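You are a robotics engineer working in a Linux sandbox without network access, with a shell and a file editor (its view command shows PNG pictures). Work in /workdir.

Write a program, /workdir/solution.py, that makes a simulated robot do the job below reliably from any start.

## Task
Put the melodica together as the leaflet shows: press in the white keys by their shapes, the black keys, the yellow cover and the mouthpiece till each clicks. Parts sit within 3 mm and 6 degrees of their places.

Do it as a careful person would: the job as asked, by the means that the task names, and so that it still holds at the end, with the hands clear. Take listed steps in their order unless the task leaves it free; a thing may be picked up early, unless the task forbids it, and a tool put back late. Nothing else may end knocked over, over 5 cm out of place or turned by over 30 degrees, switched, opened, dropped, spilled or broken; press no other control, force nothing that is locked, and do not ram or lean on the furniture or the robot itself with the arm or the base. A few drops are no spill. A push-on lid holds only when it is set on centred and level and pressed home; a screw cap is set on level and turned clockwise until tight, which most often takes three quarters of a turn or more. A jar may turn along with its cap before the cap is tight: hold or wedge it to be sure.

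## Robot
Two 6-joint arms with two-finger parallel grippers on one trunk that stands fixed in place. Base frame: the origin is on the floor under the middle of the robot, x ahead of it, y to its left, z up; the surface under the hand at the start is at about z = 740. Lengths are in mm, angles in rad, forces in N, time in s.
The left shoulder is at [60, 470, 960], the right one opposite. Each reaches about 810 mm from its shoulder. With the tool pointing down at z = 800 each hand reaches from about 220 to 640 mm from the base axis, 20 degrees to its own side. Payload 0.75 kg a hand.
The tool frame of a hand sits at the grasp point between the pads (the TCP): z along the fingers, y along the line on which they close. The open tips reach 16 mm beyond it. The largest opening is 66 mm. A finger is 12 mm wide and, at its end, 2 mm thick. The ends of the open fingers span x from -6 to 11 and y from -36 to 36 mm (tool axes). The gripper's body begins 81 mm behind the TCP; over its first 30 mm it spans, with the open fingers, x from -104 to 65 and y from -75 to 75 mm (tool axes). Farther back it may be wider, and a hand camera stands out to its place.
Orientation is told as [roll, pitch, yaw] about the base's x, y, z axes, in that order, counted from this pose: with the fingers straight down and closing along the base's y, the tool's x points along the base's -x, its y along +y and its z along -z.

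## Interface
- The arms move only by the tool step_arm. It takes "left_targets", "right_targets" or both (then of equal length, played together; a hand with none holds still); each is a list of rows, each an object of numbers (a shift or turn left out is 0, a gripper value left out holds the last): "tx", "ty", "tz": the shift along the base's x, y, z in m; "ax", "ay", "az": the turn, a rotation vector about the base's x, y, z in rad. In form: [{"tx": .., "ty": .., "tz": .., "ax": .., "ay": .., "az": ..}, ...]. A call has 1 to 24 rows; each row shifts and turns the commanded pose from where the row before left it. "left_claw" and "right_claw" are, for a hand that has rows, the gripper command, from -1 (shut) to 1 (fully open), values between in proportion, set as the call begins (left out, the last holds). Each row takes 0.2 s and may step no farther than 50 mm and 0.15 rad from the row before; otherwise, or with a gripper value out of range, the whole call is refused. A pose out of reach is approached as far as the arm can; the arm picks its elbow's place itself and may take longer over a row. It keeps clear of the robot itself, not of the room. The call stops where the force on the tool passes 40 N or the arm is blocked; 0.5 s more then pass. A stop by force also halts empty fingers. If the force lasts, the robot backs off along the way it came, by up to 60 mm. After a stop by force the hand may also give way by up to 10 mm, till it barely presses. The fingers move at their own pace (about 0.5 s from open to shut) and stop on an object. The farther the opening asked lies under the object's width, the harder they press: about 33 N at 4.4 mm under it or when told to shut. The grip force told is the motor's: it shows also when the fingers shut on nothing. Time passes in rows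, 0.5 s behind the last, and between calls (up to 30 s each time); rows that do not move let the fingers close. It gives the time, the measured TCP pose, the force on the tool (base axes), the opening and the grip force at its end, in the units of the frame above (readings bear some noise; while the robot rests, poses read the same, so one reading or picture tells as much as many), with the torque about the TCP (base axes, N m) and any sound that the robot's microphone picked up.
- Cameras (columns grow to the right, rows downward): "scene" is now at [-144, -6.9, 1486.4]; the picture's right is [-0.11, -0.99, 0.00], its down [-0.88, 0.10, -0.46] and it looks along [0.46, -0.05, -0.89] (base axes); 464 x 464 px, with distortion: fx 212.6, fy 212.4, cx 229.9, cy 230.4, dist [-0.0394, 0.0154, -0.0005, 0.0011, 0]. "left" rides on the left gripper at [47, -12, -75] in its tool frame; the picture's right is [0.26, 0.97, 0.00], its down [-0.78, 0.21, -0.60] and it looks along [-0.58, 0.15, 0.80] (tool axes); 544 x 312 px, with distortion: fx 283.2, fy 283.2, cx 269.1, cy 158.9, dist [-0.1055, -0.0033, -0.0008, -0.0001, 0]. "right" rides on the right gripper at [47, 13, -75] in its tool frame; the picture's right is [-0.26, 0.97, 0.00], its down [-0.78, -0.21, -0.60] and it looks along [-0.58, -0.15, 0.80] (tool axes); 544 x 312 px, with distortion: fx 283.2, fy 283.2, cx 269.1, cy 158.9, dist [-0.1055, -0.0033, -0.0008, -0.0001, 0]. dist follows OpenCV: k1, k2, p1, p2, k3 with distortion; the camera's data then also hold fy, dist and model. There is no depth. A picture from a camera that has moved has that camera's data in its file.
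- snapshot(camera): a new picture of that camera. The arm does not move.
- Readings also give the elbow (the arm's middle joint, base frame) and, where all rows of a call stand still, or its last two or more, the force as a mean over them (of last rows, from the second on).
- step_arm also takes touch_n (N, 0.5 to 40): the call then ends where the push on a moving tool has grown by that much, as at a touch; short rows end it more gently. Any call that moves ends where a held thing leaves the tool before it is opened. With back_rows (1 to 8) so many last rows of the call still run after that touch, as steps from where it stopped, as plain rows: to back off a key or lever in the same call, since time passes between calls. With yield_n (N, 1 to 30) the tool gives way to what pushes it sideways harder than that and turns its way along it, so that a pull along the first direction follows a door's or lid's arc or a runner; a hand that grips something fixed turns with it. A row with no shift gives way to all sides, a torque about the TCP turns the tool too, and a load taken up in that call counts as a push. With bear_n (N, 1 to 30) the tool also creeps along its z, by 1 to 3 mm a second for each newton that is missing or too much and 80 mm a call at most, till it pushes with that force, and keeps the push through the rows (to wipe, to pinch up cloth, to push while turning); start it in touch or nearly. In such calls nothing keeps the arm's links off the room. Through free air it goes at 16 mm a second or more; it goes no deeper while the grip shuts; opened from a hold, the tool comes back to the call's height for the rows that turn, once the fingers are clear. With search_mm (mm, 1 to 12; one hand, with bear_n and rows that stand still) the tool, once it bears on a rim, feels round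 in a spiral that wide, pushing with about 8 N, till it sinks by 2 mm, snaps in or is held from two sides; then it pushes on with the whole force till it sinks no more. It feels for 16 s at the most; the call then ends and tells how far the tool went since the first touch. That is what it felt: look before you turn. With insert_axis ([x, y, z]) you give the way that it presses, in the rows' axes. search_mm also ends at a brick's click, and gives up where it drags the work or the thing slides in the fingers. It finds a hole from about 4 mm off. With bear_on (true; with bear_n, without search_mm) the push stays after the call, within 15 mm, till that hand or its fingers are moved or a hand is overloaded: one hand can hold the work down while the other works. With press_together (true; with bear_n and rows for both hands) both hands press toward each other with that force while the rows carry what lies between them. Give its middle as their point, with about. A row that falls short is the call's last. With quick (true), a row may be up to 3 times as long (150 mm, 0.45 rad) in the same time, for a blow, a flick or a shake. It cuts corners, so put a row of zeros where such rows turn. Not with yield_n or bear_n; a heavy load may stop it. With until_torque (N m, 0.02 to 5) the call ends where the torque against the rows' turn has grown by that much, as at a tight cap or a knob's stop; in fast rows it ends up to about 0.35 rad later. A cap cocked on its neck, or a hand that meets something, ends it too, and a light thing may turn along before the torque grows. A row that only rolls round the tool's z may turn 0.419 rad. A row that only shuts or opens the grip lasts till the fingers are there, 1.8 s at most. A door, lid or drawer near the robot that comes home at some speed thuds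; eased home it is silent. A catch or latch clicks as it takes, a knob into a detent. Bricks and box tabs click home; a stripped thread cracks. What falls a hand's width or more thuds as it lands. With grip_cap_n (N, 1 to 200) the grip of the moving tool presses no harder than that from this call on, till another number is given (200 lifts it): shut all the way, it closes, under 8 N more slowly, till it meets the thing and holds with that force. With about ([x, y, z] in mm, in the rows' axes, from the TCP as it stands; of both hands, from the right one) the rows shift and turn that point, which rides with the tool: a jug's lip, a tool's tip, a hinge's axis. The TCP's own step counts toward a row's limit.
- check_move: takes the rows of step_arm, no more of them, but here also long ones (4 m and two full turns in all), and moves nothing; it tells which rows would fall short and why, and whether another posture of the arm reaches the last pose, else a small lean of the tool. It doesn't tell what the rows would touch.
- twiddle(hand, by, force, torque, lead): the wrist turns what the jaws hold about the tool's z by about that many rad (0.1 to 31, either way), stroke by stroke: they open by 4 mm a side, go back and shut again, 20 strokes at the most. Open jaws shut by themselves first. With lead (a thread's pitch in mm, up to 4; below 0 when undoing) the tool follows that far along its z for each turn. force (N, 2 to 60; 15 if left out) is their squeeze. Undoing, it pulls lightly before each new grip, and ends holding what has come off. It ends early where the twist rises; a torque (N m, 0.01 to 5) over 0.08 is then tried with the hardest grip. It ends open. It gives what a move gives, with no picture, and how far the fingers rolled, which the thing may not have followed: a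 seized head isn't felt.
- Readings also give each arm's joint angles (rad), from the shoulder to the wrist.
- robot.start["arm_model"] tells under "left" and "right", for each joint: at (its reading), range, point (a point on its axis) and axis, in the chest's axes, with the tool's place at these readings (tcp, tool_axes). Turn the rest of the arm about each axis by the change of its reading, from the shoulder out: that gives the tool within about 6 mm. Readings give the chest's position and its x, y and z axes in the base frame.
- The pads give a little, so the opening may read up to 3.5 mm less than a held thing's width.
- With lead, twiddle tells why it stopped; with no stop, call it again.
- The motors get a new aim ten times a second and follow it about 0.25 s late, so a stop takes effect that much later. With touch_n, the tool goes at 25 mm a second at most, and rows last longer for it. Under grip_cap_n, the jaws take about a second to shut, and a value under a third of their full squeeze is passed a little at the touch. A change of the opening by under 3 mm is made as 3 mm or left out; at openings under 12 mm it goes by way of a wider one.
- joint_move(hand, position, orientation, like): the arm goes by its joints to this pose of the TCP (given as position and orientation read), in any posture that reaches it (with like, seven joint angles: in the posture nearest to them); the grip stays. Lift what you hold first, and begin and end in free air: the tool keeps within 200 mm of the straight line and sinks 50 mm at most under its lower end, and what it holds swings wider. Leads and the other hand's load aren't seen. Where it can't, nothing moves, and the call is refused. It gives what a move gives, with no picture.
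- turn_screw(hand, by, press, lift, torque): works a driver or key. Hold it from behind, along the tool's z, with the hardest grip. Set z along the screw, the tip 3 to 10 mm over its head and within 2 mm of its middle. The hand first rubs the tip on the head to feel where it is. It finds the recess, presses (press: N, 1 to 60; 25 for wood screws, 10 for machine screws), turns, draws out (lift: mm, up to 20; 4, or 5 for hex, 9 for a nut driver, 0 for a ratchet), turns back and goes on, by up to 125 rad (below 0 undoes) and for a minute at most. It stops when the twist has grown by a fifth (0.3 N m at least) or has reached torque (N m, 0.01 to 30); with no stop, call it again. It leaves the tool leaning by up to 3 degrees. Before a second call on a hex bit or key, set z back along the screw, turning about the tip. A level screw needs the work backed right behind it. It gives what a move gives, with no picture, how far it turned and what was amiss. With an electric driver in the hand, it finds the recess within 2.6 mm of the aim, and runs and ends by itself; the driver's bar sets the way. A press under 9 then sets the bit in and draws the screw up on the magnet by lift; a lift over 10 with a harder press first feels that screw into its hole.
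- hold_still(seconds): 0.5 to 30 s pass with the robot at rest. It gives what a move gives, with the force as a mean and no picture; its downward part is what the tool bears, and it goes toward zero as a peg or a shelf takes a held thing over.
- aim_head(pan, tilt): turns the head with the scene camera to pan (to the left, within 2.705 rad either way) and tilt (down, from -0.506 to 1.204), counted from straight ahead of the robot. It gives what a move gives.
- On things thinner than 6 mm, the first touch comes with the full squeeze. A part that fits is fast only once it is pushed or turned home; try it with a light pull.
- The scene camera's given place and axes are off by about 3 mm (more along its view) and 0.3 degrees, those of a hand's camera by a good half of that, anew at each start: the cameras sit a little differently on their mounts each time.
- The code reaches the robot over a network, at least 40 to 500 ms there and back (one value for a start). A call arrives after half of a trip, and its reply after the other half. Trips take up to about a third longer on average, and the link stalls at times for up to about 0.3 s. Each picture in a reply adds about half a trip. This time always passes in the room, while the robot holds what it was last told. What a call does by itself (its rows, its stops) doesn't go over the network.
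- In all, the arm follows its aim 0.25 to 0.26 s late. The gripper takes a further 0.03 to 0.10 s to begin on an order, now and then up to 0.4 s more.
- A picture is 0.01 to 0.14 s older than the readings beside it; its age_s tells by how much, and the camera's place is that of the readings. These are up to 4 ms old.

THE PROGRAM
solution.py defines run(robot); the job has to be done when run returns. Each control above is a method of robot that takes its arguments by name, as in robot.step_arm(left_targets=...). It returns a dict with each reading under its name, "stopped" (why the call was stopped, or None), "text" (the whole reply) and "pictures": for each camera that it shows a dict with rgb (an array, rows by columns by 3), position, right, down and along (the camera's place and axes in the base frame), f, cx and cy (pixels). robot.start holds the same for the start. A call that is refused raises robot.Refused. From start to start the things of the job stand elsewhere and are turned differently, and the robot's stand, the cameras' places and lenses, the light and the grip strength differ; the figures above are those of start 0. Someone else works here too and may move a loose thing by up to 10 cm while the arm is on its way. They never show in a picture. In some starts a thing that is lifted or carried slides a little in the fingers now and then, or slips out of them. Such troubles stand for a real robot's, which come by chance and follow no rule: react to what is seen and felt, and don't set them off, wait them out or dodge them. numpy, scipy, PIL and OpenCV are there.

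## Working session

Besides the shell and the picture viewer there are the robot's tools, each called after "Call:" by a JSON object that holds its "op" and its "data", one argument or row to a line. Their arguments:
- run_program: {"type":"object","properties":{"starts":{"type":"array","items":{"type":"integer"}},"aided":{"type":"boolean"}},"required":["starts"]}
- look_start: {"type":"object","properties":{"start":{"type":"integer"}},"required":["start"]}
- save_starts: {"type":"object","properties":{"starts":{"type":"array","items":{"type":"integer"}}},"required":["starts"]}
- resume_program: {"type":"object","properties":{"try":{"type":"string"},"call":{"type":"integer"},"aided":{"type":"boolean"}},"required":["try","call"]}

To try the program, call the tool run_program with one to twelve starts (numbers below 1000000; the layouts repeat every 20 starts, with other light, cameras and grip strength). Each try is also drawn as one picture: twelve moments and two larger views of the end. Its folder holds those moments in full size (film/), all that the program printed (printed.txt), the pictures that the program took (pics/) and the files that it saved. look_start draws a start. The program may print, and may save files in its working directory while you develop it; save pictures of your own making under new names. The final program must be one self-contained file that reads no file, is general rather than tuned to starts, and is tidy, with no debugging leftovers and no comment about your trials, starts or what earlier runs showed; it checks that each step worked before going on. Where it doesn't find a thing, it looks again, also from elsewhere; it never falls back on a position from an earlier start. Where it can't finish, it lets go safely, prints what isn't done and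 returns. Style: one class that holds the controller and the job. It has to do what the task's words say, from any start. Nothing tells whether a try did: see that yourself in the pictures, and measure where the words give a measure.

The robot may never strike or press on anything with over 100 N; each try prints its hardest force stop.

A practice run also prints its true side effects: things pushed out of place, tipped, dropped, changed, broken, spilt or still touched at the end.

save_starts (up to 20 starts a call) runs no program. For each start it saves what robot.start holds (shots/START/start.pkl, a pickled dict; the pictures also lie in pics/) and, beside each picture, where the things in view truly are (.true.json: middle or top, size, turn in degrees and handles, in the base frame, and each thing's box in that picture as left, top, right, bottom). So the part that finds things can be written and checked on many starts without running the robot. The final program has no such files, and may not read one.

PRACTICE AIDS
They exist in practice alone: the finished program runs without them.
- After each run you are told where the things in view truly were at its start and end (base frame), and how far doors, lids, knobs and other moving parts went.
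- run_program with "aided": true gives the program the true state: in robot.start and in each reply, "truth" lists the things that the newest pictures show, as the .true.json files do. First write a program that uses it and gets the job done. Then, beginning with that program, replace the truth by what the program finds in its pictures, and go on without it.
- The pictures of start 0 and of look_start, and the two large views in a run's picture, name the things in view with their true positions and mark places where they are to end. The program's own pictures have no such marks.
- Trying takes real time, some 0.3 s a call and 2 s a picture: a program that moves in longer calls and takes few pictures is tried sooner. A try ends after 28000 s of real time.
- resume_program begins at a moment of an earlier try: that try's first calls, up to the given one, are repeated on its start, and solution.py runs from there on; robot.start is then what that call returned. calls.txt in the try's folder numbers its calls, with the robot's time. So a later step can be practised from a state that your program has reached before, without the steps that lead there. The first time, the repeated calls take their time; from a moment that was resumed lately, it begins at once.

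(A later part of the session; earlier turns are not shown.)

```bash
cd /workdir && cat src/p1_geometry.py src/p2_models.py
```

```text
"""Assemble the melodica with two arms, guided by model fits in the camera pictures.

Lengths are in mm and angles in rad; a pose is a 4 x 4 matrix. The body's frame
has x from the mouthpiece end along the keyboard, y toward the back wall and z
up from the table. Each part's frame lies parallel to it once the part is home.
"""
import collections
import contextlib
import functools
import itertools
from types import SimpleNamespace as Record

import cv2
import numpy as np
from scipy.linalg import block_diag
from scipy.sparse.csgraph import connected_components, dijkstra
from scipy.spatial import ConvexHull, cKDTree
from scipy.spatial.transform import Rotation

cv2.setNumThreads(1)
norm = np.linalg.norm
DEG = np.pi / 180
UP = np.array([0.0, 0.0, 1.0])
HANDS = ("left", "right")
OTHER = {"left": "right", "right": "left"}
SIDE = {"left": 1.0, "right": -1.0}


# ---------------------------------------------------------------- poses

def pose(shift=(0, 0, 0), turn=(0, 0, 0)):
    """A pose from a shift and a rotation vector or matrix."""
    turn = np.asarray(turn, float)
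    result = np.eye(4)
    result[:3, :3] = turn if turn.ndim == 2 else cv2.Rodrigues(turn)[0]
    result[:3, 3] = shift
    return result


def inverse(p):
    result = np.zeros_like(p)
    result[..., :3, :3] = np.swapaxes(p[..., :3, :3], -1, -2)
    result[..., :3, 3] = -np.einsum("...ji,...j->...i", p[..., :3, :3], p[..., :3, 3])
    result[..., 3, 3] = 1
    return result


def twist(p):
    """Shift and rotation vector of a pose, as six numbers."""
    r = p[:3, :3]
    sine = np.array([r[2, 1] - r[1, 2], r[0, 2] - r[2, 0], r[1, 0] - r[0, 1]]) / 2
    cosine = (np.trace(r) - 1) / 2
    if cosine < -0.9:
        return np.r_[p[:3, 3], Rotation.from_matrix(r).as_rotvec()]
    size = norm(sine) + 1e-15
    return np.r_[p[:3, 3], sine * np.arctan2(size, cosine) / size]


def untwist(six):
    return pose(six[:3], six[3:])


def carry(p, points):
    """Points given in the frame p, told in its parent frame."""
    return np.asarray(points, float) @ p[:3, :3].T + p[:3, 3]


def shifted(p, shift):
    """The pose moved along its parent's axes."""
    result = p.copy()
    result[..., :3, 3] += shift
    return result


def flat_pose(x, y, z, yaw):
    return pose((x, y, z), (0, 0, yaw))


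def yaw_of(p):
    return np.arctan2(p[1, 0], p[0, 0])


def blend(a, b, share):
    return a @ untwist(share * twist(inverse(a) @ b))


def apart(a, b):
    """Distance and angle between two poses."""
    six = twist(inverse(a) @ b)
    return norm(six[:3]), norm(six[3:])


def unit(v):
    return v / (norm(v, axis=-1, keepdims=True) + 1e-12)


def rotations(axis, angles):
    """Rotation matrices about a coordinate axis, for an array of angles."""
    angles = np.asarray(angles, float)
    result = np.zeros(angles.shape + (3, 3))
    i, j = (axis + 1) % 3, (axis + 2) % 3
    result[..., axis, axis] = 1
    result[..., i, i] = result[..., j, j] = np.cos(angles)
    result[..., j, i] = np.sin(angles)
    result[..., i, j] = -result[..., j, i]
    return result


def far_apart(points, count):
    """Indices of so many points that lie far from each other."""
    chosen = [0][:len(points)]
    while len(chosen) < min(count, len(points)):
        chosen.append(norm(points[:, None] - points[chosen], axis=2).min(1).argmax())
    return chosen


FINGERS_DOWN = np.diag([-1.0, 1.0, -1.0])


def tool_pose(position, orientation=(0, 0, 0)):
    """A tool pose from a position and roll, pitch and yaw as the robot tells them."""
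    return pose(position, Rotation.from_euler("xyz", orientation).as_matrix() @ FINGERS_DOWN)


# ---------------------------------------------------------------- arm kinematics

SHOULDER = {"left": np.array([60.0, 470.0, 960.0]), "right": np.array([60.0, -470.0, 960.0])}
UPPER_ARM, ELBOW_SKEW, FOREARM, HAND_LENGTH = 305.85, 0.19595, 300.0, 199.75
JOINT_LOW = np.array([-2.0, -1.2, 0.40, -2.9, 0.16, -2.92])
JOINT_HIGH = np.array([2.0, 1.19, 2.85, 2.9, 2.12, 2.92])


def forward(hand, q):
    """Tool pose, elbow and wrist for joint angles (any leading dimensions)."""
    q = np.asarray(q, float)
    swing = rotations(2, q[..., 0])
    fore = swing @ rotations(1, q[..., 1] + q[..., 2])
    elbow = SHOULDER[hand] + UPPER_ARM * (swing @ rotations(1, q[..., 1] + ELBOW_SKEW))[..., 2]
    wrist = elbow + FOREARM * fore[..., 2]
    tool = np.zeros(q.shape[:-1] + (4, 4))
    tool[..., :3, :3] = (fore @ rotations(2, q[..., 3]) @ rotations(1, q[..., 4])
                         @ rotations(2, q[..., 5]))
    tool[..., :3, 3] = wrist + HAND_LENGTH * tool[..., :3, 2]
    tool[..., 3, 3] = 1
    return tool, elbow, wrist


def backward(hand, tool):
    """Joint angles for tool poses, elbow up and wrist bent down."""
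    reach = tool[..., :3, 3] - HAND_LENGTH * tool[..., :3, 2] - SHOULDER[hand]
    q = np.zeros(tool.shape[:-2] + (6,))
    q[..., 0] = np.arctan2(reach[..., 1], reach[..., 0])
    cosine = ((reach ** 2).sum(-1) - UPPER_ARM ** 2 - FOREARM ** 2) / (2 * UPPER_ARM * FOREARM)
    bend = np.arccos(np.clip(cosine, -1, 1))
    q[..., 1] = (np.arctan2(norm(reach[..., :2], axis=-1), reach[..., 2]) - ELBOW_SKEW
                 - np.arctan2(FOREARM * np.sin(bend), UPPER_ARM + FOREARM * np.cos(bend)))
    q[..., 2] = bend + ELBOW_SKEW
    fore = rotations(2, q[..., 0]) @ rotations(1, q[..., 1] + q[..., 2])
    rest = np.swapaxes(fore, -1, -2) @ tool[..., :3, :3]
    q[..., 3] = np.arctan2(rest[..., 1, 2], rest[..., 0, 2])
    q[..., 4] = np.arccos(np.clip(rest[..., 2, 2], -1, 1))
    q[..., 5] = np.arctan2(rest[..., 2, 1], -rest[..., 2, 0])
    return q


def joint_room(q):
    """How far the joints are from their nearest limit; below zero out of reach."""
    return np.minimum(q - JOINT_LOW, JOINT_HIGH - q).min(-1)


def weight_torque(q):
    """About what the arm's own weight asks of each joint, in N m."""
    fore = q[..., 1] + q[..., 2]
    s, c = np.sin(fore), np.cos(fore)
    s4, c4, s5, c5 = np.sin(q[..., 3]), np.cos(q[..., 3]), np.sin(q[..., 4]), np.cos(q[..., 4])
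    torque = np.zeros_like(q)
    torque[..., 2] = 3.4 * s + 0.74 * (s * c5 + c * c4 * s5)
    torque[..., 1] = 6.1 * np.sin(q[..., 1] + ELBOW_SKEW) + torque[..., 2]
    torque[..., 3] = -0.74 * s * s4 * s5
    torque[..., 4] = 0.74 * (c * s5 + s * c4 * c5)
    return torque


# ---------------------------------------------------------------- solids

def solid(points):
    """The convex hull of points: its corners, face planes and edges."""
    points = np.asarray(points, float)
    hull = ConvexHull(points)
    edges, faces = [], []
    for i, (simplex, neighbours) in enumerate(zip(hull.simplices, hull.neighbors)):
        for k, j in enumerate(neighbours):
            if j > i and hull.equations[i, :3] @ hull.equations[j, :3] < 0.99999:
                edges.append(points[np.delete(simplex, k)])
                faces.append(hull.equations[[i, j], :3])
    planes = np.unique(hull.equations.round(5) + 0.0, axis=0)
    return Record(corners=points[hull.vertices], planes=planes,
                  edges=np.array(edges), faces=np.array(faces))


def corners_of(xs, ys, zs):
    return np.array(list(itertools.product(xs, ys, zs)), float)


def box(xs, ys, zs):
    return solid(corners_of(xs, ys, zs))


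def ring(centre, axis, radius, count=12):
    """Points on a circle or ellipse round a coordinate axis."""
    angles = np.arange(count) * 2 * np.pi / count
    first, second = np.broadcast_to(radius, 2)
    points = np.tile(np.asarray(centre, float), (count, 1))
    points[:, (axis + 1) % 3] += first * np.cos(angles)
    points[:, (axis + 2) % 3] += second * np.sin(angles)
    return points


def placed(one, p):
    """A solid carried to a pose, without its edges."""
    normals = one.planes[:, :3] @ p[:3, :3].T
    return Record(corners=carry(p, one.corners),
                  planes=np.c_[normals, one.planes[:, 3] - normals @ p[:3, 3]])


def outside(one, points):
    """How far points lie outside a solid at least; below zero within it."""
    return (points @ one.planes[:, :3].T + one.planes[:, 3]).max(-1)


def skin(solids, step):
    """Points about a step apart on the solids' surfaces, their corners among them."""
    points = [one.corners for one in solids]
    count = sum(map(len, points))
    for one in solids:
        for triangle in one.corners[ConvexHull(one.corners).simplices]:
            cuts = int(2 * np.ptp(triangle, axis=0).max() / step) + 1
            a, b = np.nonzero(np.add.outer(np.arange(cuts + 1), np.arange(cuts + 1)) <= cuts)
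            points.append(np.c_[a, b, cuts - a - b] @ triangle / cuts)
    points = np.vstack(points)
    return points[np.union1d(np.arange(count), np.unique(np.round(points / step), axis=0, return_index=True)[1])]


def room(poses, points, solids, most):
    """For each pose of a set of points, how near they come to the solids, up to most mm."""
    poses = np.asarray(poses, np.float32).reshape(-1, 4, 4)
    result = np.full(len(poses), float(most))
    points = np.c_[points, np.ones(len(points))].astype(np.float32)
    for chunk in np.array_split(np.arange(len(poses)), len(poses) * len(points) // 100000 + 1):
        if not len(chunk):
            continue
        cloud = np.array([(poses[chunk, axis] @ points.T).ravel() for axis in range(3)])
        gaps = np.full(cloud.shape[1], most, np.float32)
        first, last = cloud.min(1), cloud.max(1)
        for one in solids:
            low, high = one.corners.min(0) - most, one.corners.max(0) + most
            if (low < last).all() and (high > first).all():
                near = np.flatnonzero((cloud[2] > float(low[2])) & (cloud[2] < float(high[2])))
                for axis in (0, 1):
                    near = near[(cloud[axis, near] > low[axis]) & (cloud[axis, near] < high[axis])]
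                gaps[near] = np.minimum(gaps[near], (one.planes[:, :3] @ cloud[:, near] + one.planes[:, 3:]).max(0))
        result[chunk] = gaps.reshape(len(chunk), -1).min(1)
    return result


def hidden(points, eye, solids, grow=-0.05):
    """Which points one of the solids hides from the eye."""
    result = np.zeros(len(points), bool)
    for one in solids:
        near = points @ one.planes[:, :3].T + one.planes[:, 3] - grow
        far = one.planes[:, :3] @ eye + one.planes[:, 3] - grow
        slope = near - far
        crossing = near / np.where(np.abs(slope) < 1e-9, 1e-9, slope)
        enter = np.where(slope > -1e-9, crossing, 0).max(1)
        leave = np.where(slope <= -1e-9, crossing, 1).min(1)
        result |= np.maximum(enter, 0) < np.minimum(leave, 1)
    return result


PLAIN, LIGHT, DARK, YELLOW = range(4)


def shape_of(solids, step, tone=PLAIN):
    """A union of solids with points strung along its outer edges; the tone tells how these show."""
    rows = []
    for one in solids:
        for (a, b), faces in zip(one.edges, one.faces):
            count = max(1, int(round(norm(b - a) / step)))
            along = unit(b - a)
            across = unit(np.cross(faces, along))
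            across *= -np.sign((across * faces[::-1]).sum(1))[:, None]
            offsets = one.corners - a
            across *= np.where(np.abs(offsets @ faces.T) < 0.01, offsets @ across.T, 0).max(0)[:, None]
            points = a + np.outer((np.arange(count) + 0.5) / count, b - a)
            for other in solids:
                if other is not one:
                    points = points[outside(other, points) > 0.06]
            rows += [np.r_[point, along, faces.ravel(), across.ravel()] for point in points]
    rows = np.array(rows)
    faces = rows[:, 6:12].reshape(-1, 2, 3)
    corners = np.vstack([one.corners for one in solids])
    return Record(solids=solids, points=rows[:, :3], along=rows[:, 3:6], faces=faces,
                  across=rows[:, 12:].reshape(-1, 2, 3), corners=corners,
                  sharp=(faces[:, 0] * faces[:, 1]).sum(1) < 0.3, tone=np.full(len(rows), tone))


def joined(members):
    """One shape made of several, each given with its pose."""
    fields = {name: np.concatenate([carry(p, getattr(shape, name)) for shape, p in members])
              for name in ("points", "corners")}
    for name in ("along", "faces", "across"):
        fields[name] = np.concatenate([getattr(shape, name) @ p[:3, :3].T for shape, p in members])
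    for name in ("sharp", "tone"):
        fields[name] = np.concatenate([getattr(shape, name) for shape, _ in members])
    return Record(solids=[placed(one, p) for shape, p in members for one in shape.solids], **fields)


# ---------------------------------------------------------------- the gripper

TIP = np.array([3.45, 0.0, 15.4])
FULL_OPENING = 66.0


@functools.lru_cache(200)
def finger_blades(opening):
    half = opening / 2
    return [solid(np.vstack([corners_of((-1.3, 8.2), s * (half + np.array([0.1, 1.56])), [15.4]),
                             corners_of((-20.4, 18.5), s * (half + np.array([5.3, 25.0])), [-37.15])]))
            for s in (1, -1)]


@functools.lru_cache(200)
def finger_solids(opening):
    half = opening / 2
    knuckle = [(-20.4, -37), (18.5, -37), (25.5, -45), (27.5, -51), (24, -58), (17, -74), (-21, -74), (-28, -55)]
    return finger_blades(opening) + [
        solid([(x, s * (half + y), z) for x, z in knuckle for y in (5.3, 26.5)]) for s in (1, -1)]


@functools.lru_cache(None)
def palm_solids(hand):
    camera_y = -13 * SIDE[hand]
    housing = [(-121, -121), (-108, -95), (-98, -95), (-58, -113), (-38, -116), (-38, -136), (-78, -141)]
    return [box((-22, 18), (-77, 77), (-99, -72)),
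            solid(np.vstack([corners_of((-41, 33), (-25, 25), (-102, -88)),
                             corners_of((-22, 18), (-77, 77), (-99, -88))])),
            box((17, 63), (camera_y - 12, camera_y + 12), (-95, -71)),
            box((-41, 16), (-26, 26), (-136, -98)),
            solid([(x, y, z) for x, z in housing for y in (-26, 26)]),
            solid(np.vstack([ring((0, 0, z), 2, 45, 8) for z in (-228, -130)]))]


def hand_solids(hand, opening):
    return finger_solids(opening) + palm_solids(hand)


@functools.lru_cache(None)
def hand_points(hand, opening, fine):
    """Points all over a gripper's fingertips, and over the rest of it."""
    points = skin(hand_solids(hand, opening), 11 if fine else 24)
    if fine:
        blades = skin(finger_blades(opening), 2.5)
        pads = corners_of((-3, 0, 3, 6, 9.7), np.array([1, -1]) * (opening / 2 + 1.5), (11, 16))
        points = np.vstack([points, blades[blades[:, 2] > -8], pads])
    return points[points[:, 2] > -20], points[points[:, 2] <= -20]


def arm_solids(hand, q, opening):
    tool, elbow, wrist = forward(hand, q)
    forearm = pose(elbow, rotations(2, q[0]) @ rotations(1, q[1] + q[2]))
    return [placed(FOREARM_SOLID, forearm)] + [placed(one, tool) for one in hand_solids(hand, opening)]


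OUTLINE = solid(np.vstack([one.corners for one in hand_solids("left", 30)])).corners
FOREARM_RADIUS = 45.0
FOREARM_SOLID = solid(np.vstack([ring((0, 0, z), 2, FOREARM_RADIUS, 8) for z in (-40, FOREARM)]))
TRUNK = [box((-300, 177), (-610, 610), (772, 834))] + [
    solid(np.vstack([ring((*SHOULDER[hand][:2], z), 2, 85, 8) for z in (830, 1010)])) for hand in HANDS]


# ---------------------------------------------------------------- the melodica

PITCH = 21.5
PLATE_Z, BODY_Z, PEG_LENGTH, HOLE_RADIUS = 24.5, 36.5, 9.0, 2.7
WHITE_ORDER = ("L", "M", "R", "L", "M", "M", "R", "L", "M", "R")
TAIL = {"L": (-10.15, 4.7), "M": (-4.7, 4.7), "R": (-4.7, 10.15)}
WHITE_X, WHITE_Y = PITCH * (np.arange(10) - 4.5), -6.5
BLACK_X, BLACK_Y = PITCH * np.array([-4.0, -3, -1, 0, 1, 3, 4]), 16.6
COVER_Y = 49.5
PEGS = {kind: [(0, -36), (np.mean(TAIL[kind]), 36)] for kind in TAIL}
PEGS.update(black=[(0, -22.1), (0, 24.0)], cover=[(-119, 0), (119, 0)])
KEY_SEATS = ([(kind, pose((x, WHITE_Y, PLATE_Z))) for kind, x in zip(WHITE_ORDER, WHITE_X)]
             + [("black", pose((x, BLACK_Y, PLATE_Z))) for x in BLACK_X])
HOLES = np.array([carry(seat, (*peg, 0)) for kind, seat in KEY_SEATS for peg in PEGS[kind]])


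def peg_solids(kind):
    return [solid(np.vstack([ring((*peg, z), 2, radius) for z, radius in ((0, 2.5), (-6.5, 2.5), (-PEG_LENGTH, 1))]))
            for peg in PEGS[kind]]


def white_solids(kind):
    return [box((-10.15, 10.15), (-56, -11.1), (0, 12)), box(TAIL[kind], (-11.1, 56), (0, 12))] + peg_solids(kind)


def black_solids():
    ridge = np.vstack([corners_of((-4.3, 4.3), (-33, 16), [12]), corners_of((-4.3, 4.3), (-27.8, 16), [21])])
    return [box((-4.9, 4.9), (-33, 33), (0, 12)), solid(ridge)] + peg_solids("black")


def mouthpiece_solids():
    profiles = (((0, 5.6), (12.5, 5.6), (14, 4.6)), ((0, 10), (-14, 10), (-20.5, 8.6)),
                ((-20.5, 8.6), (-45.5, 7.1), (-48, 4.8)))
    return [solid(np.vstack([ring((x, 0, 0), 0, radius, 16) for x, radius in profile])) for profile in profiles]


def cover_solids():
    return [solid(np.vstack([corners_of((-134, 134), (-16, 16), (1, 7)),
                             corners_of((-133, 133), (-15, 15), (0, 8))]))] + peg_solids("cover")


def rack_solids(length, width, rails, height):
    return [box((-length / 2, length / 2), (-width / 2, width / 2), (0, 5))] + [
        box((side * x - 3, side * x + 3), (-width / 2, width / 2), (5, height)) for x in rails for side in (1, -1)]


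def hole_rims(centres):
    """The rims of holes in a level face, as a shape."""
    outward = np.tile(ring((0, 0, 0), 2, 1, 8), (len(centres), 1))
    points, up = np.repeat(centres, 8, 0) + HOLE_RADIUS * outward, np.tile(UP, (len(outward), 1))
    return Record(solids=[], points=points, corners=points, along=np.cross(up, outward),
                  faces=np.stack([up, -outward], 1), across=9 * np.stack([outward, -up], 1),
                  sharp=np.ones(len(points), bool), tone=np.full(len(points), LIGHT))


BODY = shape_of([box((side * 108.5, side * 135), (-65, 66.5), (0, BODY_Z)) for side in (1, -1)]
                + [box((-108.5, 108.5), (50.5, 66.5), (0, BODY_Z)),
                   box((-108.5, 108.5), (-64.6, 50.5), (0, PLATE_Z))], 4)
SHAPES = {kind: shape_of(white_solids(kind), 2.5, LIGHT) for kind in TAIL}
SHAPES.update(black=shape_of(black_solids(), 1.8, DARK), cover=shape_of(cover_solids(), 3, YELLOW),
              mouthpiece=shape_of(mouthpiece_solids(), 2, LIGHT))
WHITE_RACK = shape_of(rack_solids(264, 220, (46, 94), 17), 6)
BLACK_RACK = shape_of(rack_solids(170, 180, (36, 60), 17), 6)
LEAFLET_LEAN = pose(turn=(0, 0.55, 0))
LEAFLET = solid(np.vstack([carry(LEAFLET_LEAN, corners_of((-3, 6), (-215, 215), (0, 307))),
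                           corners_of([170], (-215, 215), [0])]))
STANDS = {"cover": [box((side * 80, side * 90), (-23, 23), (-14, 0)) for side in (1, -1)],
          "mouthpiece": [box((-49, 11), (-18, 18), (-16, -10)), box((-22, 8), (-16.5, 16.5), (-16, -4))]}
SOCKET = pose((-135, -18.2, 20.1))
CENTRES = {kind: np.array([0.0, 0, 6]) for kind in SHAPES} | {"black": np.array([0.0, 0, 9]), "mouthpiece": np.array([-17.0, 0, 0])}
JOB = KEY_SEATS + [("cover", pose((0, COVER_Y, BODY_Z))), ("mouthpiece", SOCKET)]
RIMS = hole_rims(np.vstack([HOLES, [(x, COVER_Y, BODY_Z) for x, _ in PEGS["cover"]]]))
# The turns that leave a part as it is, and the way that it goes into its seat.
SYMMETRY = {kind: np.eye(4)[None] for kind in SHAPES} | {
    "cover": np.array([np.eye(4), pose(turn=np.pi * UP)]),
    "mouthpiece": np.array([pose(turn=(turn * DEG, 0, 0)) for turn in range(0, 360, 20)])}
INWARD = {kind: -UP for kind in SHAPES} | {"mouthpiece": np.array([1.0, 0, 0])}
LENGTHWISE = {kind: 1 for kind in SHAPES} | {"cover": 0, "mouthpiece": 0}
# How far from home a part stands at the mouth of its seat, and when it is started so that it stays.
MOUTH = {kind: PEG_LENGTH for kind in SHAPES} | {"mouthpiece": 14.0}
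STARTED = 7.5
PRESS_SPOTS = {kind: np.array([0.0, -17, 12]) for kind in TAIL} | {"black": 21 * UP, "cover": 8 * UP}
NAMES = {kind: "white key" for kind in TAIL} | {"black": "black key", "cover": "cover", "mouthpiece": "mouthpiece"}


@functools.lru_cache(2)
def assembled(count):
    """The body with the first so many parts in it, as one shape."""
    whole = joined([(BODY, np.eye(4)), (RIMS, np.eye(4))] + [(SHAPES[kind], seat) for kind, seat in JOB[:count]])
    whole.solids = [one for one in whole.solids if np.ptp(one.corners, axis=0).max() > PEG_LENGTH + 1]
    return whole


def misfit(kind, p):
    """How far out of its seat a part is at the most, and how far beside it, from its pose in the seat's frame."""
    marks = np.array([(14, 0, 0), (-10, 0, 0)] if kind == "mouthpiece" else [(*peg, -4) for peg in PEGS[kind]])
    gaps = carry(p, marks) - marks
    out = -gaps @ INWARD[kind]
    return out.max(), norm(gaps + np.outer(out, INWARD[kind]), axis=1).max()
```

```bash
cd /workdir && cat src/p5_controller.py
```

```text
# ---------------------------------------------------------------- the robot's own errors

# Shift and turn of the arm's foot, joint offsets, and the joints' give per N m.
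ERROR_SPREAD = np.r_[5, 5, 0.7, np.array([0.4, 0.4, 0.1, 0.8, 0.7, 0.5, 2.5, 2.5, 2.5]) * DEG,
                     np.array([0.001, 0.03, 0.05, 0.2, 0.2, 0.001]) * DEG]
# Offset of the command, sag per N m, dead band, dead band per N m, and a local remainder.
DRIVE_MEAN = np.r_[np.zeros(6), np.array([0, -0.3, -4, 0, 0, 0, 2.5, 8, 6, 3.5, 3, 2.5, 0, 1.0, 0, 0, 0, 0]) / 1000,
                   np.zeros(6)]
DRIVE_SPREAD = np.r_[[4.0] * 3, [0.012] * 3,
                     np.array([0.01, 1, 3, 5, 5, 0.01, 1.5, 4, 3, 1, 1.5, 1, 0.01, 0.5, 0.5, 0.01, 0.01, 0.01]) / 1000,
                     [0.0015] * 6]
JITTER = np.r_[[0.5] * 3, [0.002] * 3]
# Pushing: the joints' stiffness in N mm per rad, the forces tried in turn, and one push's course.
JOINT_STIFFNESS = np.array([50, 265, 227, 78, 37, 10.4]) * 1000
FORCES = (7, 12, 17, 23, 30)
PULSE = (0.2, 0.4, 0.6, 1, 1, 1, 0.5, 0.15, 0)


def true_tool(hand, errors, q):
    """Where the tool really is when the motors read q."""
    return untwist(errors[:6]) @ forward(hand, q + errors[6:12] + errors[12:] * weight_torque(q))[0]


def motor_angles(hand, errors, tool):
    """What the motors read when the tool really is at these poses."""
    q = backward(hand, inverse(untwist(errors[:6])) @ tool) - errors[6:12]
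    return q - errors[12:] * weight_torque(q)


def step_between(a, b):
    """Shift and turn, in the base's axes, that lead from one pose to another."""
    return np.r_[b[:3, 3] - a[:3, 3], twist(b @ inverse(a))[3:]]


def jacobian(hand, q):
    tools = forward(hand, q + 1e-5 * np.vstack([np.zeros(6), np.eye(6)]))[0]
    return np.array([step_between(tools[0], tool) for tool in tools[1:]]).T / 1e-5


def drive_terms(q, way):
    """Rows that turn the drive model into each joint's lead of command over reading."""
    load = weight_torque(q)
    return np.hstack([np.diag(load), np.diag(way), np.diag(way * np.abs(load)), np.eye(6)])


def solve_least_squares(residual, start, spread, rounds=6):
    """Gauss-Newton with soft outlier weights, and a prior of the given spread about the start."""
    x = np.zeros(len(start))
    for done in range(rounds):
        now = residual(start + x * spread)
        slopes = np.array([residual(start + (x + 1e-3 * axis) * spread) - now
                           for axis in np.eye(len(x))]).T / 1e-3
        weight = 1 / (1 + (now / 3) ** 2) if done > 1 else np.ones(len(now))
        x -= np.linalg.solve(slopes.T @ (slopes * weight[:, None]) + np.eye(len(x)),
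                             slopes.T @ (weight * now) + x)
    return start + x * spread


REST = {hand: backward(hand, tool_pose((330, 400 * SIDE[hand], 940))) for hand in HANDS}


def effort_between(a, b):
    """About how far, in mm, some point of the arm moves from one posture to another."""
    return norm((a - b) * [520, 520, 400, 230, 230, 120], axis=-1)


class Setback(Exception):
    """A step did not work and has to be tried anew."""


class Assembler:
    """Drives both arms and puts the melodica together."""

    def __init__(self, robot):
        self.robot = robot
        self.reading = robot.start
        self.table = 740.0
        self.arms = {}
        for hand in HANDS:
            picture = robot.start["pictures"][hand]
            tool = self.read_tool(hand)
            mount = inverse(tool) @ camera_pose(picture)
            q = backward(hand, tool)
            self.arms[hand] = Record(
                q=q, way=np.zeros(6), errors=np.zeros(len(ERROR_SPREAD)),
                command=forward(hand, q + drive_terms(q, np.zeros(6)) @ DRIVE_MEAN[6:])[0],
                drive=DRIVE_MEAN.copy(), drive_cover=np.diag(DRIVE_SPREAD ** 2),
                told_mount=mount, mount=mount, lens=lens_of(picture), gain=np.ones(3),
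                held=None, offers=None)
        self.clicks = 0
        self.body = self.mat = self.standing = None
        self.leaflet_solids = []
        self.body_astray, self.doubts = False, []
        self.racks, self.parts, self.seated, self.stands = [], [], [], {}
        self.fixtures = list(TRUNK)
        self.dice = np.random.default_rng(0)

    # ------------------------------------------------------------ readings

    def read_tool(self, hand):
        return tool_pose(self.reading[hand + "_position"], self.reading[hand + "_orientation"])

    def tool(self, hand):
        return true_tool(hand, self.arms[hand].errors, self.arms[hand].q)

    def joints_for(self, hand, tool):
        return motor_angles(hand, self.arms[hand].errors, tool)

    def opening(self, hand):
        return self.reading[hand + "_width"]

    def look(self, hand):
        """A picture from a hand's camera, with the fingers masked and the camera's true pose."""
        arm = self.arms[hand]
        picture = self.robot.snapshot(camera=hand)["pictures"][hand]
        arm.q = backward(hand, camera_pose(picture) @ inverse(arm.told_mount))
        tool = self.tool(hand)
        view = view_of(picture, arm.gain, arm.lens, tool @ arm.mount,
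                       [placed(one, tool) for one in finger_solids(self.opening(hand))]
                       + [placed(one, self.tool(OTHER[hand])) for one in hand_solids(OTHER[hand], self.opening(OTHER[hand]))])
        view.hand, view.tool, view.q, view.opening = hand, tool, arm.q, self.opening(hand)
        return view

    def overview(self, picture=None):
        """A picture from the scene camera, with the robot masked."""
        picture = picture or self.robot.snapshot(camera="scene")["pictures"]["scene"]
        return view_of(picture, balance([picture["rgb"]]), lens_of(picture), camera_pose(picture),
                       TRUNK + self.leaflet_solids + self.arm_obstacles("left") + self.arm_obstacles("right"))

    # ------------------------------------------------------------ driving

    def send(self, commands, **options):
        """Take the hands' commanded poses through these poses, one a row."""
        rows = {}
        for hand, poses in commands.items():
            steps = [step_between(a, b) for a, b in zip([self.arms[hand].command, *poses], poses)]
            rows[hand + "_targets"] = [
                dict(zip(("tx", "ty", "tz", "ax", "ay", "az"), map(float, step / [1e3, 1e3, 1e3, 1, 1, 1])))
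                for step in steps]
        self.reading = self.robot.step_arm(**rows, **options)
        self.clicks += any(line.startswith("heard") and ("snap" in line or "click" in line)
                           for line in self.reading["text"].splitlines())
        for hand, poses in commands.items():
            self.arms[hand].command, self.arms[hand].q = poses[-1], backward(hand, self.read_tool(hand))
        upset = HANDS if self.reading["stopped"] else commands if "short by" in self.reading["text"] else ()
        for hand in upset:
            self.forget_command(hand)
        if upset: self.note("UPSET", self.reading["stopped"])
        for hand, arm in self.arms.items():
            if arm.held and self.opening(hand) < 4:
                arm.held = None
                self.doubts.append(self.tool(hand)[:3, 3])
                raise Setback("the part slipped out of the fingers")
        return not upset

    def forget_command(self, hand):
        """The robot has moved the commanded pose by itself: start again from the reading."""
        arm = self.arms[hand]
        arm.way = np.zeros(6)
        arm.command = self.command_for(hand, arm.q, arm.way)
        arm.drive_cover[:6, :6] += np.diag(DRIVE_SPREAD[:6] ** 2)

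    def command_for(self, hand, q, way):
        """The commanded pose that brings joints, moving this way, to rest at q."""
        return forward(hand, q + drive_terms(q, way) @ self.arms[hand].drive[6:])[0]

    def learn_drive(self, hand, way, travel, doubt):
        """Kalman update of sag and friction from the joints that have just slid to rest."""
        arm = self.arms[hand]
        keep = np.r_[np.ones(24), [np.exp(-travel / 0.3)] * 6]
        arm.drive *= keep
        arm.drive_cover = arm.drive_cover * np.outer(keep, keep) + np.diag(DRIVE_SPREAD ** 2 * (1.0002 - keep ** 2))
        slid = np.abs(way) > 0.99
        rows = np.hstack([np.linalg.inv(jacobian(hand, arm.q)), drive_terms(arm.q, way)])[slid]
        jitter = rows[:, :6] * JITTER
        surprise = (backward(hand, arm.command) - arm.q)[slid] - rows @ arm.drive
        spread = rows @ arm.drive_cover @ rows.T + jitter @ jitter.T + np.eye(len(rows)) * (0.0012 * doubt) ** 2
        gain = arm.drive_cover @ rows.T @ np.linalg.inv(spread)
        limit = 3 * np.sqrt(np.diag(spread))
        arm.drive += gain @ np.clip(surprise, -limit, limit)
        arm.drive_cover -= gain @ rows @ arm.drive_cover
        arm.command = pose(arm.command[:3, 3] - arm.drive[:3],
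                           pose(turn=-arm.drive[3:6])[:3, :3] @ arm.command[:3, :3])
        arm.drive[:6] = 0

    def follow(self, paths, rest=1, free=True, **options):
        """Move the joints through paths, one point a row, making up for sag and friction."""
        count = max(len(path) for path in paths.values()) + rest
        commands, starts, runs = {}, {}, {}
        for hand, path in paths.items():
            arm = self.arms[hand]
            starts[hand], runs[hand], commands[hand] = arm.q, np.zeros(6), []
            for before, q in zip([arm.q, *path], path):
                runs[hand] = np.where(runs[hand] * (q - before) >= 0, runs[hand], 0) + q - before
                arm.way = np.clip(runs[hand] / 0.0015, -1, 1)
                commands[hand].append(self.command_for(hand, q, arm.way))
            commands[hand] += commands[hand][-1:] * (count - len(path))
        commands = self.within_row_limits(commands, 2.9 if options.get("quick") else 1.0)
        count = len(next(iter(commands.values())))
        for rows in np.array_split(np.arange(count), (count + 23) // 24):
            if not self.send({hand: [poses[i] for i in rows] for hand, poses in commands.items()}, **options):
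                return False
        if free:
            for hand in paths:
                moved, way = self.arms[hand].q - starts[hand], self.arms[hand].way
                way = np.where((np.abs(way) < 0.99) & (np.abs(moved) > 0.003) & (np.abs(moved) < 0.02), np.sign(moved), way)
                self.learn_drive(hand, way, norm(moved), 4.0 if options.get("quick") else 1.0)
        return True

    def within_row_limits(self, commands, scale):
        """The same commands, with rows that are too long cut up."""
        result = {hand: [self.arms[hand].command] for hand in commands}
        for poses in zip(*commands.values()):
            gaps = [apart(result[hand][-1], p) for hand, p in zip(commands, poses)]
            pieces = int(max(max(shift / 49, turn / 0.147) for shift, turn in gaps) / scale) + 1
            for hand, p in zip(commands, poses):
                last = result[hand][-1]
                result[hand] += [blend(last, p, (k + 1) / pieces) for k in range(pieces)]
        return {hand: poses[1:] for hand, poses in result.items()}

    def line(self, hand, goal, pace):
        """Joint path that takes the tool straight to a pose, pace mm a row."""
        start = self.tool(hand)
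        shift, turn = apart(start, goal)
        count = int(max(shift, 300 * turn) / pace) + 1
        return self.joints_for(hand, np.array([blend(start, goal, (k + 1) / count) for k in range(count)]))

    def straight(self, hand, goal, pace=12.0, **options):
        return self.follow({hand: self.line(hand, goal, pace)}, **options)

    def timed(self, hand, corners, speed):
        """Rows along a polyline of joint angles, eased in and out."""
        fine = np.vstack([corners[:1]] + [np.linspace(a, b, 21)[1:] for a, b in zip(corners, corners[1:])])
        tools = forward(hand, fine)[0]
        gaps = np.array([apart(a, b) for a, b in zip(tools, tools[1:])])
        effort = np.maximum((gaps / [45, 0.14]).max(1), np.abs(np.diff(fine, axis=0)).max(1) / 0.16)
        done = np.r_[0, np.cumsum(effort + 1e-9)] / speed
        count = int(done[-1]) + 3
        pace = np.minimum(np.minimum(np.arange(1, count + 1) / 2, np.arange(count, 0, -1) ** 2 / 7), 1)
        marks = np.cumsum(pace) / pace.sum() * done[-1]
        return np.array([np.interp(marks, done, column) for column in fine.T]).T

    def grip(self, hand, opening, rows=2, **options):
        claw = float(np.clip(2 * opening / FULL_OPENING - 1, -1, 1))
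        return self.send({hand: [self.arms[hand].command] * rows}, **{hand + "_claw": claw}, **options)

    # ------------------------------------------------------------ paths

    def true_joints(self, hand, q):
        return q + self.arms[hand].errors[6:12]

    def arm_obstacles(self, hand, q=None):
        """An arm, with what it holds, as solids."""
        arm = self.arms[hand]
        q = arm.q if q is None else q
        solids = [placed(one, untwist(arm.errors[:6]))
                  for one in arm_solids(hand, self.true_joints(hand, q), self.opening(hand))]
        return solids + self.load_solids(hand, true_tool(hand, arm.errors, q))

    def load_solids(self, hand, tool):
        held = self.arms[hand].held
        return [placed(one, tool @ held.pose) for one in SHAPES[held.kind].solids] if held else []

    def clutter(self):
        """The layer over the table in which all the low things lie."""
        return [box((0, 1200), (-1000, 1000), (600, self.table + 46))]

    def arm_room(self, hand, q, solids, most=30.0, opening=None):
        """How near the arm and its load come to the solids, or the hand to its forearm."""
        arm = self.arms[hand]
        q = self.true_joints(hand, np.reshape(q, (-1, 6)))
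        tools, elbows, wrists = forward(hand, q)
        points = np.vstack(hand_points(hand, round(self.opening(hand) if opening is None else opening, -1), False))
        if arm.held:
            points = np.vstack([points, carry(arm.held.pose, SHAPES[arm.held.kind].points[::8])])
        forearms = np.tile(np.eye(4), (len(q), 1, 1))
        forearms[:, :3, 2], forearms[:, :3, 3] = unit(wrists - elbows), elbows
        axis = np.outer(np.linspace(0, FOREARM, 11), UP)
        wrist_bend = np.tile(np.eye(4), (len(q), 1, 1))
        wrist_bend[:, :3, :3] = rotations(1, q[:, 4]) @ rotations(2, q[:, 5])
        wrist_bend = pose((0, 0, FOREARM)) @ wrist_bend @ pose((0, 0, HAND_LENGTH))
        return np.minimum.reduce([
            room(untwist(arm.errors[:6]) @ tools, points, solids, most),
            room(forearms, axis, solids, most + FOREARM_RADIUS) - FOREARM_RADIUS,
            room(wrist_bend, points[norm(points[:, :2], axis=1) > 60], [FOREARM_SOLID], most) + 10])

    def route(self, hand, goal, margin=22.0):
        """A short polyline of joint angles that leads to the goal clear of everything."""
        start = self.arms[hand].q
        groups = [self.fixtures + self.arm_obstacles(OTHER[hand]), self.clutter()]
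        ends = [self.arm_room(hand, [start, goal], solids) for solids in groups]
        known = {}

        def clear(i, j):
            if (i, j) not in known:
                q = np.linspace(nodes[i], nodes[j], int(effort_between(nodes[i], nodes[j]) / 14) + 3)
                away = np.array([effort_between(q, start), effort_between(q, goal)]).T
                known[i, j] = all(
                    (self.arm_room(hand, q[part], solids) >= np.minimum((end - 2 + 0.1 * away[part]).min(1), margin)).all()
                    for part in (np.s_[2::5], np.s_[:]) for solids, end in zip(groups, ends))
            return known[i, j]

        nodes = np.array([start, goal])
        if clear(0, 1):
            return nodes
        tools = forward(hand, np.linspace(start, goal, 5))[0]
        for count in (0, 6, 12):
            shifts = self.dice.uniform((-120, -40, 0), (60, 200, 160), (count, 3)) * self.dice.random((count, 1)) \
                * [1, SIDE[hand], 1]
            shifts = np.vstack([np.outer((30, 70), UP), shifts])
            between = np.vstack([backward(hand, shifted(tools, shift)) for shift in shifts]
                                + [backward(hand, tools @ pose((0, 0, -60))), *np.linspace([start, goal], REST[hand], 5)[1:]])
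            between = between[joint_room(between) > 0.02]
            between = between[self.arm_room(hand, between, groups[0] + groups[1]) > margin]
            nodes, known = np.vstack([start, goal, between]), {(0, 1): False}
            lengths = effort_between(nodes[:, None], nodes[None]) + 40
            for _ in range(400):
                total, before = dijkstra(lengths, indices=0, return_predecessors=True)
                if np.isinf(total[1]):
                    break
                path = [1]
                while path[0]:
                    path.insert(0, before[path[0]])
                blocked = next((pair for pair in zip(path, path[1:]) if not clear(*pair)), None)
                if blocked is None:
                    return nodes[path]
                lengths[blocked] = 0
        return None

    def travel(self, hand, tool):
        """Take a hand to a pose through free air; the other hand, if empty, makes way for it."""
        goal, other = self.joints_for(hand, tool), OTHER[hand]
        if joint_room(goal) <= 0:
            raise Setback("the %s hand does not reach there" % hand)
        idle = not self.arms[other].held and effort_between(self.arms[other].q, REST[other]) > 20
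        if idle and self.arm_room(hand, goal, self.arm_obstacles(other))[0] < 20:
            self.make_way(other, self.arm_obstacles(hand, goal))
        corners = self.route(hand, goal)
        if corners is None and idle:
            self.drive(other, self.route(other, REST[other]))
            corners = self.route(hand, goal)
        self.drive(hand, corners)

    def drive(self, hand, corners):
        if corners is None:
            raise Setback("there is no way for the %s hand" % hand)
        if not self.follow({hand: self.timed(hand, corners, 1.1 if self.arms[hand].held else 1.6)}, quick=True):
            raise Setback("the %s hand was stopped on its way" % hand)

    def make_way(self, hand, solids):
        """Draw a hand back toward its resting place till it is well clear of the solids."""
        stops = np.linspace(self.arms[hand].q, REST[hand], 6)[1:]
        solids = solids + self.arm_obstacles(OTHER[hand])
        free = (self.arm_room(hand, stops, solids, 70) > 60) & (self.arm_room(hand, stops, self.fixtures + self.clutter()) > 22)
        self.drive(hand, self.route(hand, stops[free][0] if free.any() else REST[hand]))

    def park(self, hand):
        if effort_between(self.arms[hand].q, REST[hand]) > 20:
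            self.travel(hand, true_tool(hand, self.arms[hand].errors, REST[hand]))

    def viewpoints(self, hand, targets, distances, lean, most=250, solids=()):
        """Free tool poses whose camera looks down on one of the targets, leaning by up to lean."""
        count = 12 * most
        heading, spin = self.dice.uniform(-np.pi, np.pi, (2, count))
        cameras = np.tile(np.eye(4), (count, 1, 1))
        cameras[:, :3, :3] = (rotations(2, heading) @ rotations(0, np.pi - lean * np.sqrt(self.dice.random(count)))
                              @ rotations(2, spin))
        cameras[:, :3, 3] = (self.dice.choice(np.reshape(targets, (-1, 3)), count)
                             - cameras[:, :3, :3] @ [0, -0.2, 1] * self.dice.uniform(*distances, (count, 1)))
        tools = cameras @ inverse(self.arms[hand].mount)
        tools = tools[joint_room(self.joints_for(hand, tools)) > 0.1][:most]
        solids = [*self.fixtures, *self.clutter(), *solids]
        return tools[self.arm_room(hand, self.joints_for(hand, tools), solids) > 22]

    def tour(self, hand, tools):
        """Pictures from those of the tool poses that can be reached, the nearest one first."""
        views, tools = [], list(tools)
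        while tools:
            efforts = effort_between(self.joints_for(hand, np.array(tools)), self.arms[hand].q)
            with contextlib.suppress(Setback):
                self.travel(hand, tools.pop(efforts.argmin()))
                views.append(self.look(hand))
        return views

    # ------------------------------------------------------------ calibration

    def fit_mount(self, hand, views):
        """Where the camera sits on the hand, from the outline of its own fingers."""
        arm = self.arms[hand]
        fingers = inverse(arm.told_mount)
        prior = stiffness(2.5, 0.4)
        shapes = [shape_of(finger_blades(view.opening), 2.5, DARK) for view in views]
        for reach in (22, 16, 10, 6, 3, 2, 2):
            information, pull = prior.copy(), -prior @ twist(arm.told_mount @ fingers)
            for view, shape in zip(views, shapes):
                bare = Record(rgb=view.rgb, lens=arm.lens, pose=np.eye(4), clear=np.full_like(view.clear, 255))
                found = edge_equations(bare, shape, fingers, reach)
                trust = found.weight * (found.edges.points[:, 2] > -28) / len(views) * 8 \
                    / (1 + (found.offset / (0.4 * reach)) ** 2) ** 2
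                information += found.rows.T @ (found.rows * trust[:, None])
                pull += found.rows.T @ (trust * found.offset)
            fingers = fingers @ untwist(np.linalg.solve(information, pull))
        arm.mount = inverse(fingers)

    def fit_lens(self, hand, matches):
        """Focal length and centre of a hand's camera, from its pictures of the holes."""
        arm = self.arms[hand]

        def residual(change):
            lens = arm.lens + np.r_[change[0], change, np.zeros(4)]
            gaps = []
            for match in matches:
                match.relative, match.information = fit_points(lens, match.relative, match.points, match.pixels)
                gaps.append((project(lens, carry(match.relative, match.points)) - match.pixels).ravel())
            return np.concatenate(gaps) / 0.2

        change = solve_least_squares(residual, np.zeros(3), np.full(3, 1.5), 3)
        residual(change)
        arm.lens = arm.lens + np.r_[change[0], change, np.zeros(4)]

    def fit_arms(self, matches):
        """Both arms' errors and the body's pose, from how the cameras saw the hole plate."""
        size = len(ERROR_SPREAD)
        whiten = {hand: [np.linalg.cholesky(np.linalg.inv(
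            0.04 * np.linalg.inv(match.information) + np.linalg.inv(stiffness(0.2, 0.05)))).T
            for match in matches[hand]] for hand in HANDS}

        def residual(x):
            body, gaps = flat_pose(*x[-4:]), []
            for k, hand in enumerate(HANDS):
                errors, nudge = np.split(x[k * (size + 6):(k + 1) * (size + 6)], [size])
                cameras = true_tool(hand, errors, np.array([match.q for match in matches[hand]])) \
                    @ untwist(nudge) @ self.arms[hand].mount
                gaps += [w @ twist(inverse(camera @ match.relative) @ body)
                         for w, camera, match in zip(whiten[hand], cameras, matches[hand])]
            return np.concatenate(gaps)

        spread = np.r_[np.tile(np.r_[ERROR_SPREAD, [0.4] * 3, [0.15 * DEG] * 3], 2), 10, 10, 0.5, 0.1]
        start = np.r_[np.zeros(len(spread) - 4), self.body[:3, 3], yaw_of(self.body)]
        x = solve_least_squares(residual, start, spread)
        for k, hand in enumerate(HANDS):
            arm = self.arms[hand]
            arm.errors, nudge = np.split(x[k * (size + 6):(k + 1) * (size + 6)], [size])
            arm.mount = untwist(nudge) @ arm.mount
        self.body = flat_pose(*x[-4:])
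        self.table = x[-2]

    def calibrate(self):
        """Show the hole plate to each hand's camera from all round, and fit cameras and arms to it."""
        views = {}
        for hand in HANDS:
            tools = self.viewpoints(hand, carry(self.body, PLATE_Z * UP), (170, 330), 0.75)
            if len(tools) < 9:
                raise Setback("the %s camera cannot get at the body" % hand)
            q = self.joints_for(hand, tools) * [3, 2, 1.5, 1, 1, 0.6]
            views[hand] = self.tour(hand, tools[far_apart(q, 9)])
            self.grip(hand, 25, 3)
            views[hand].append(self.look(hand))
            self.grip(hand, FULL_OPENING, 1)
            self.park(hand)
        spots = {hand: [dark_spots(view) for view in views[hand]] for hand in HANDS}
        options = []
        for body in (self.body, self.body @ pose(turn=np.pi * UP)):
            matches = {hand: [match for match in map(functools.partial(match_holes, body=body, slack=60),
                                                     views[hand], spots[hand]) if match] for hand in HANDS}
            options.append((min(map(len, matches.values())), body, matches))
        count, body, matches = max(options, key=lambda option: option[0])
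        if count < 6:
            raise Setback("the body's holes were not made out")
        self.body = body
        for hand in HANDS:
            self.fit_lens(hand, matches[hand])
            self.fit_mount(hand, views[hand] + 2 * views[hand][-1:])
            self.arms[hand].gain *= balance([view.rgb for view in views[hand]])
        self.fit_arms(matches)
```

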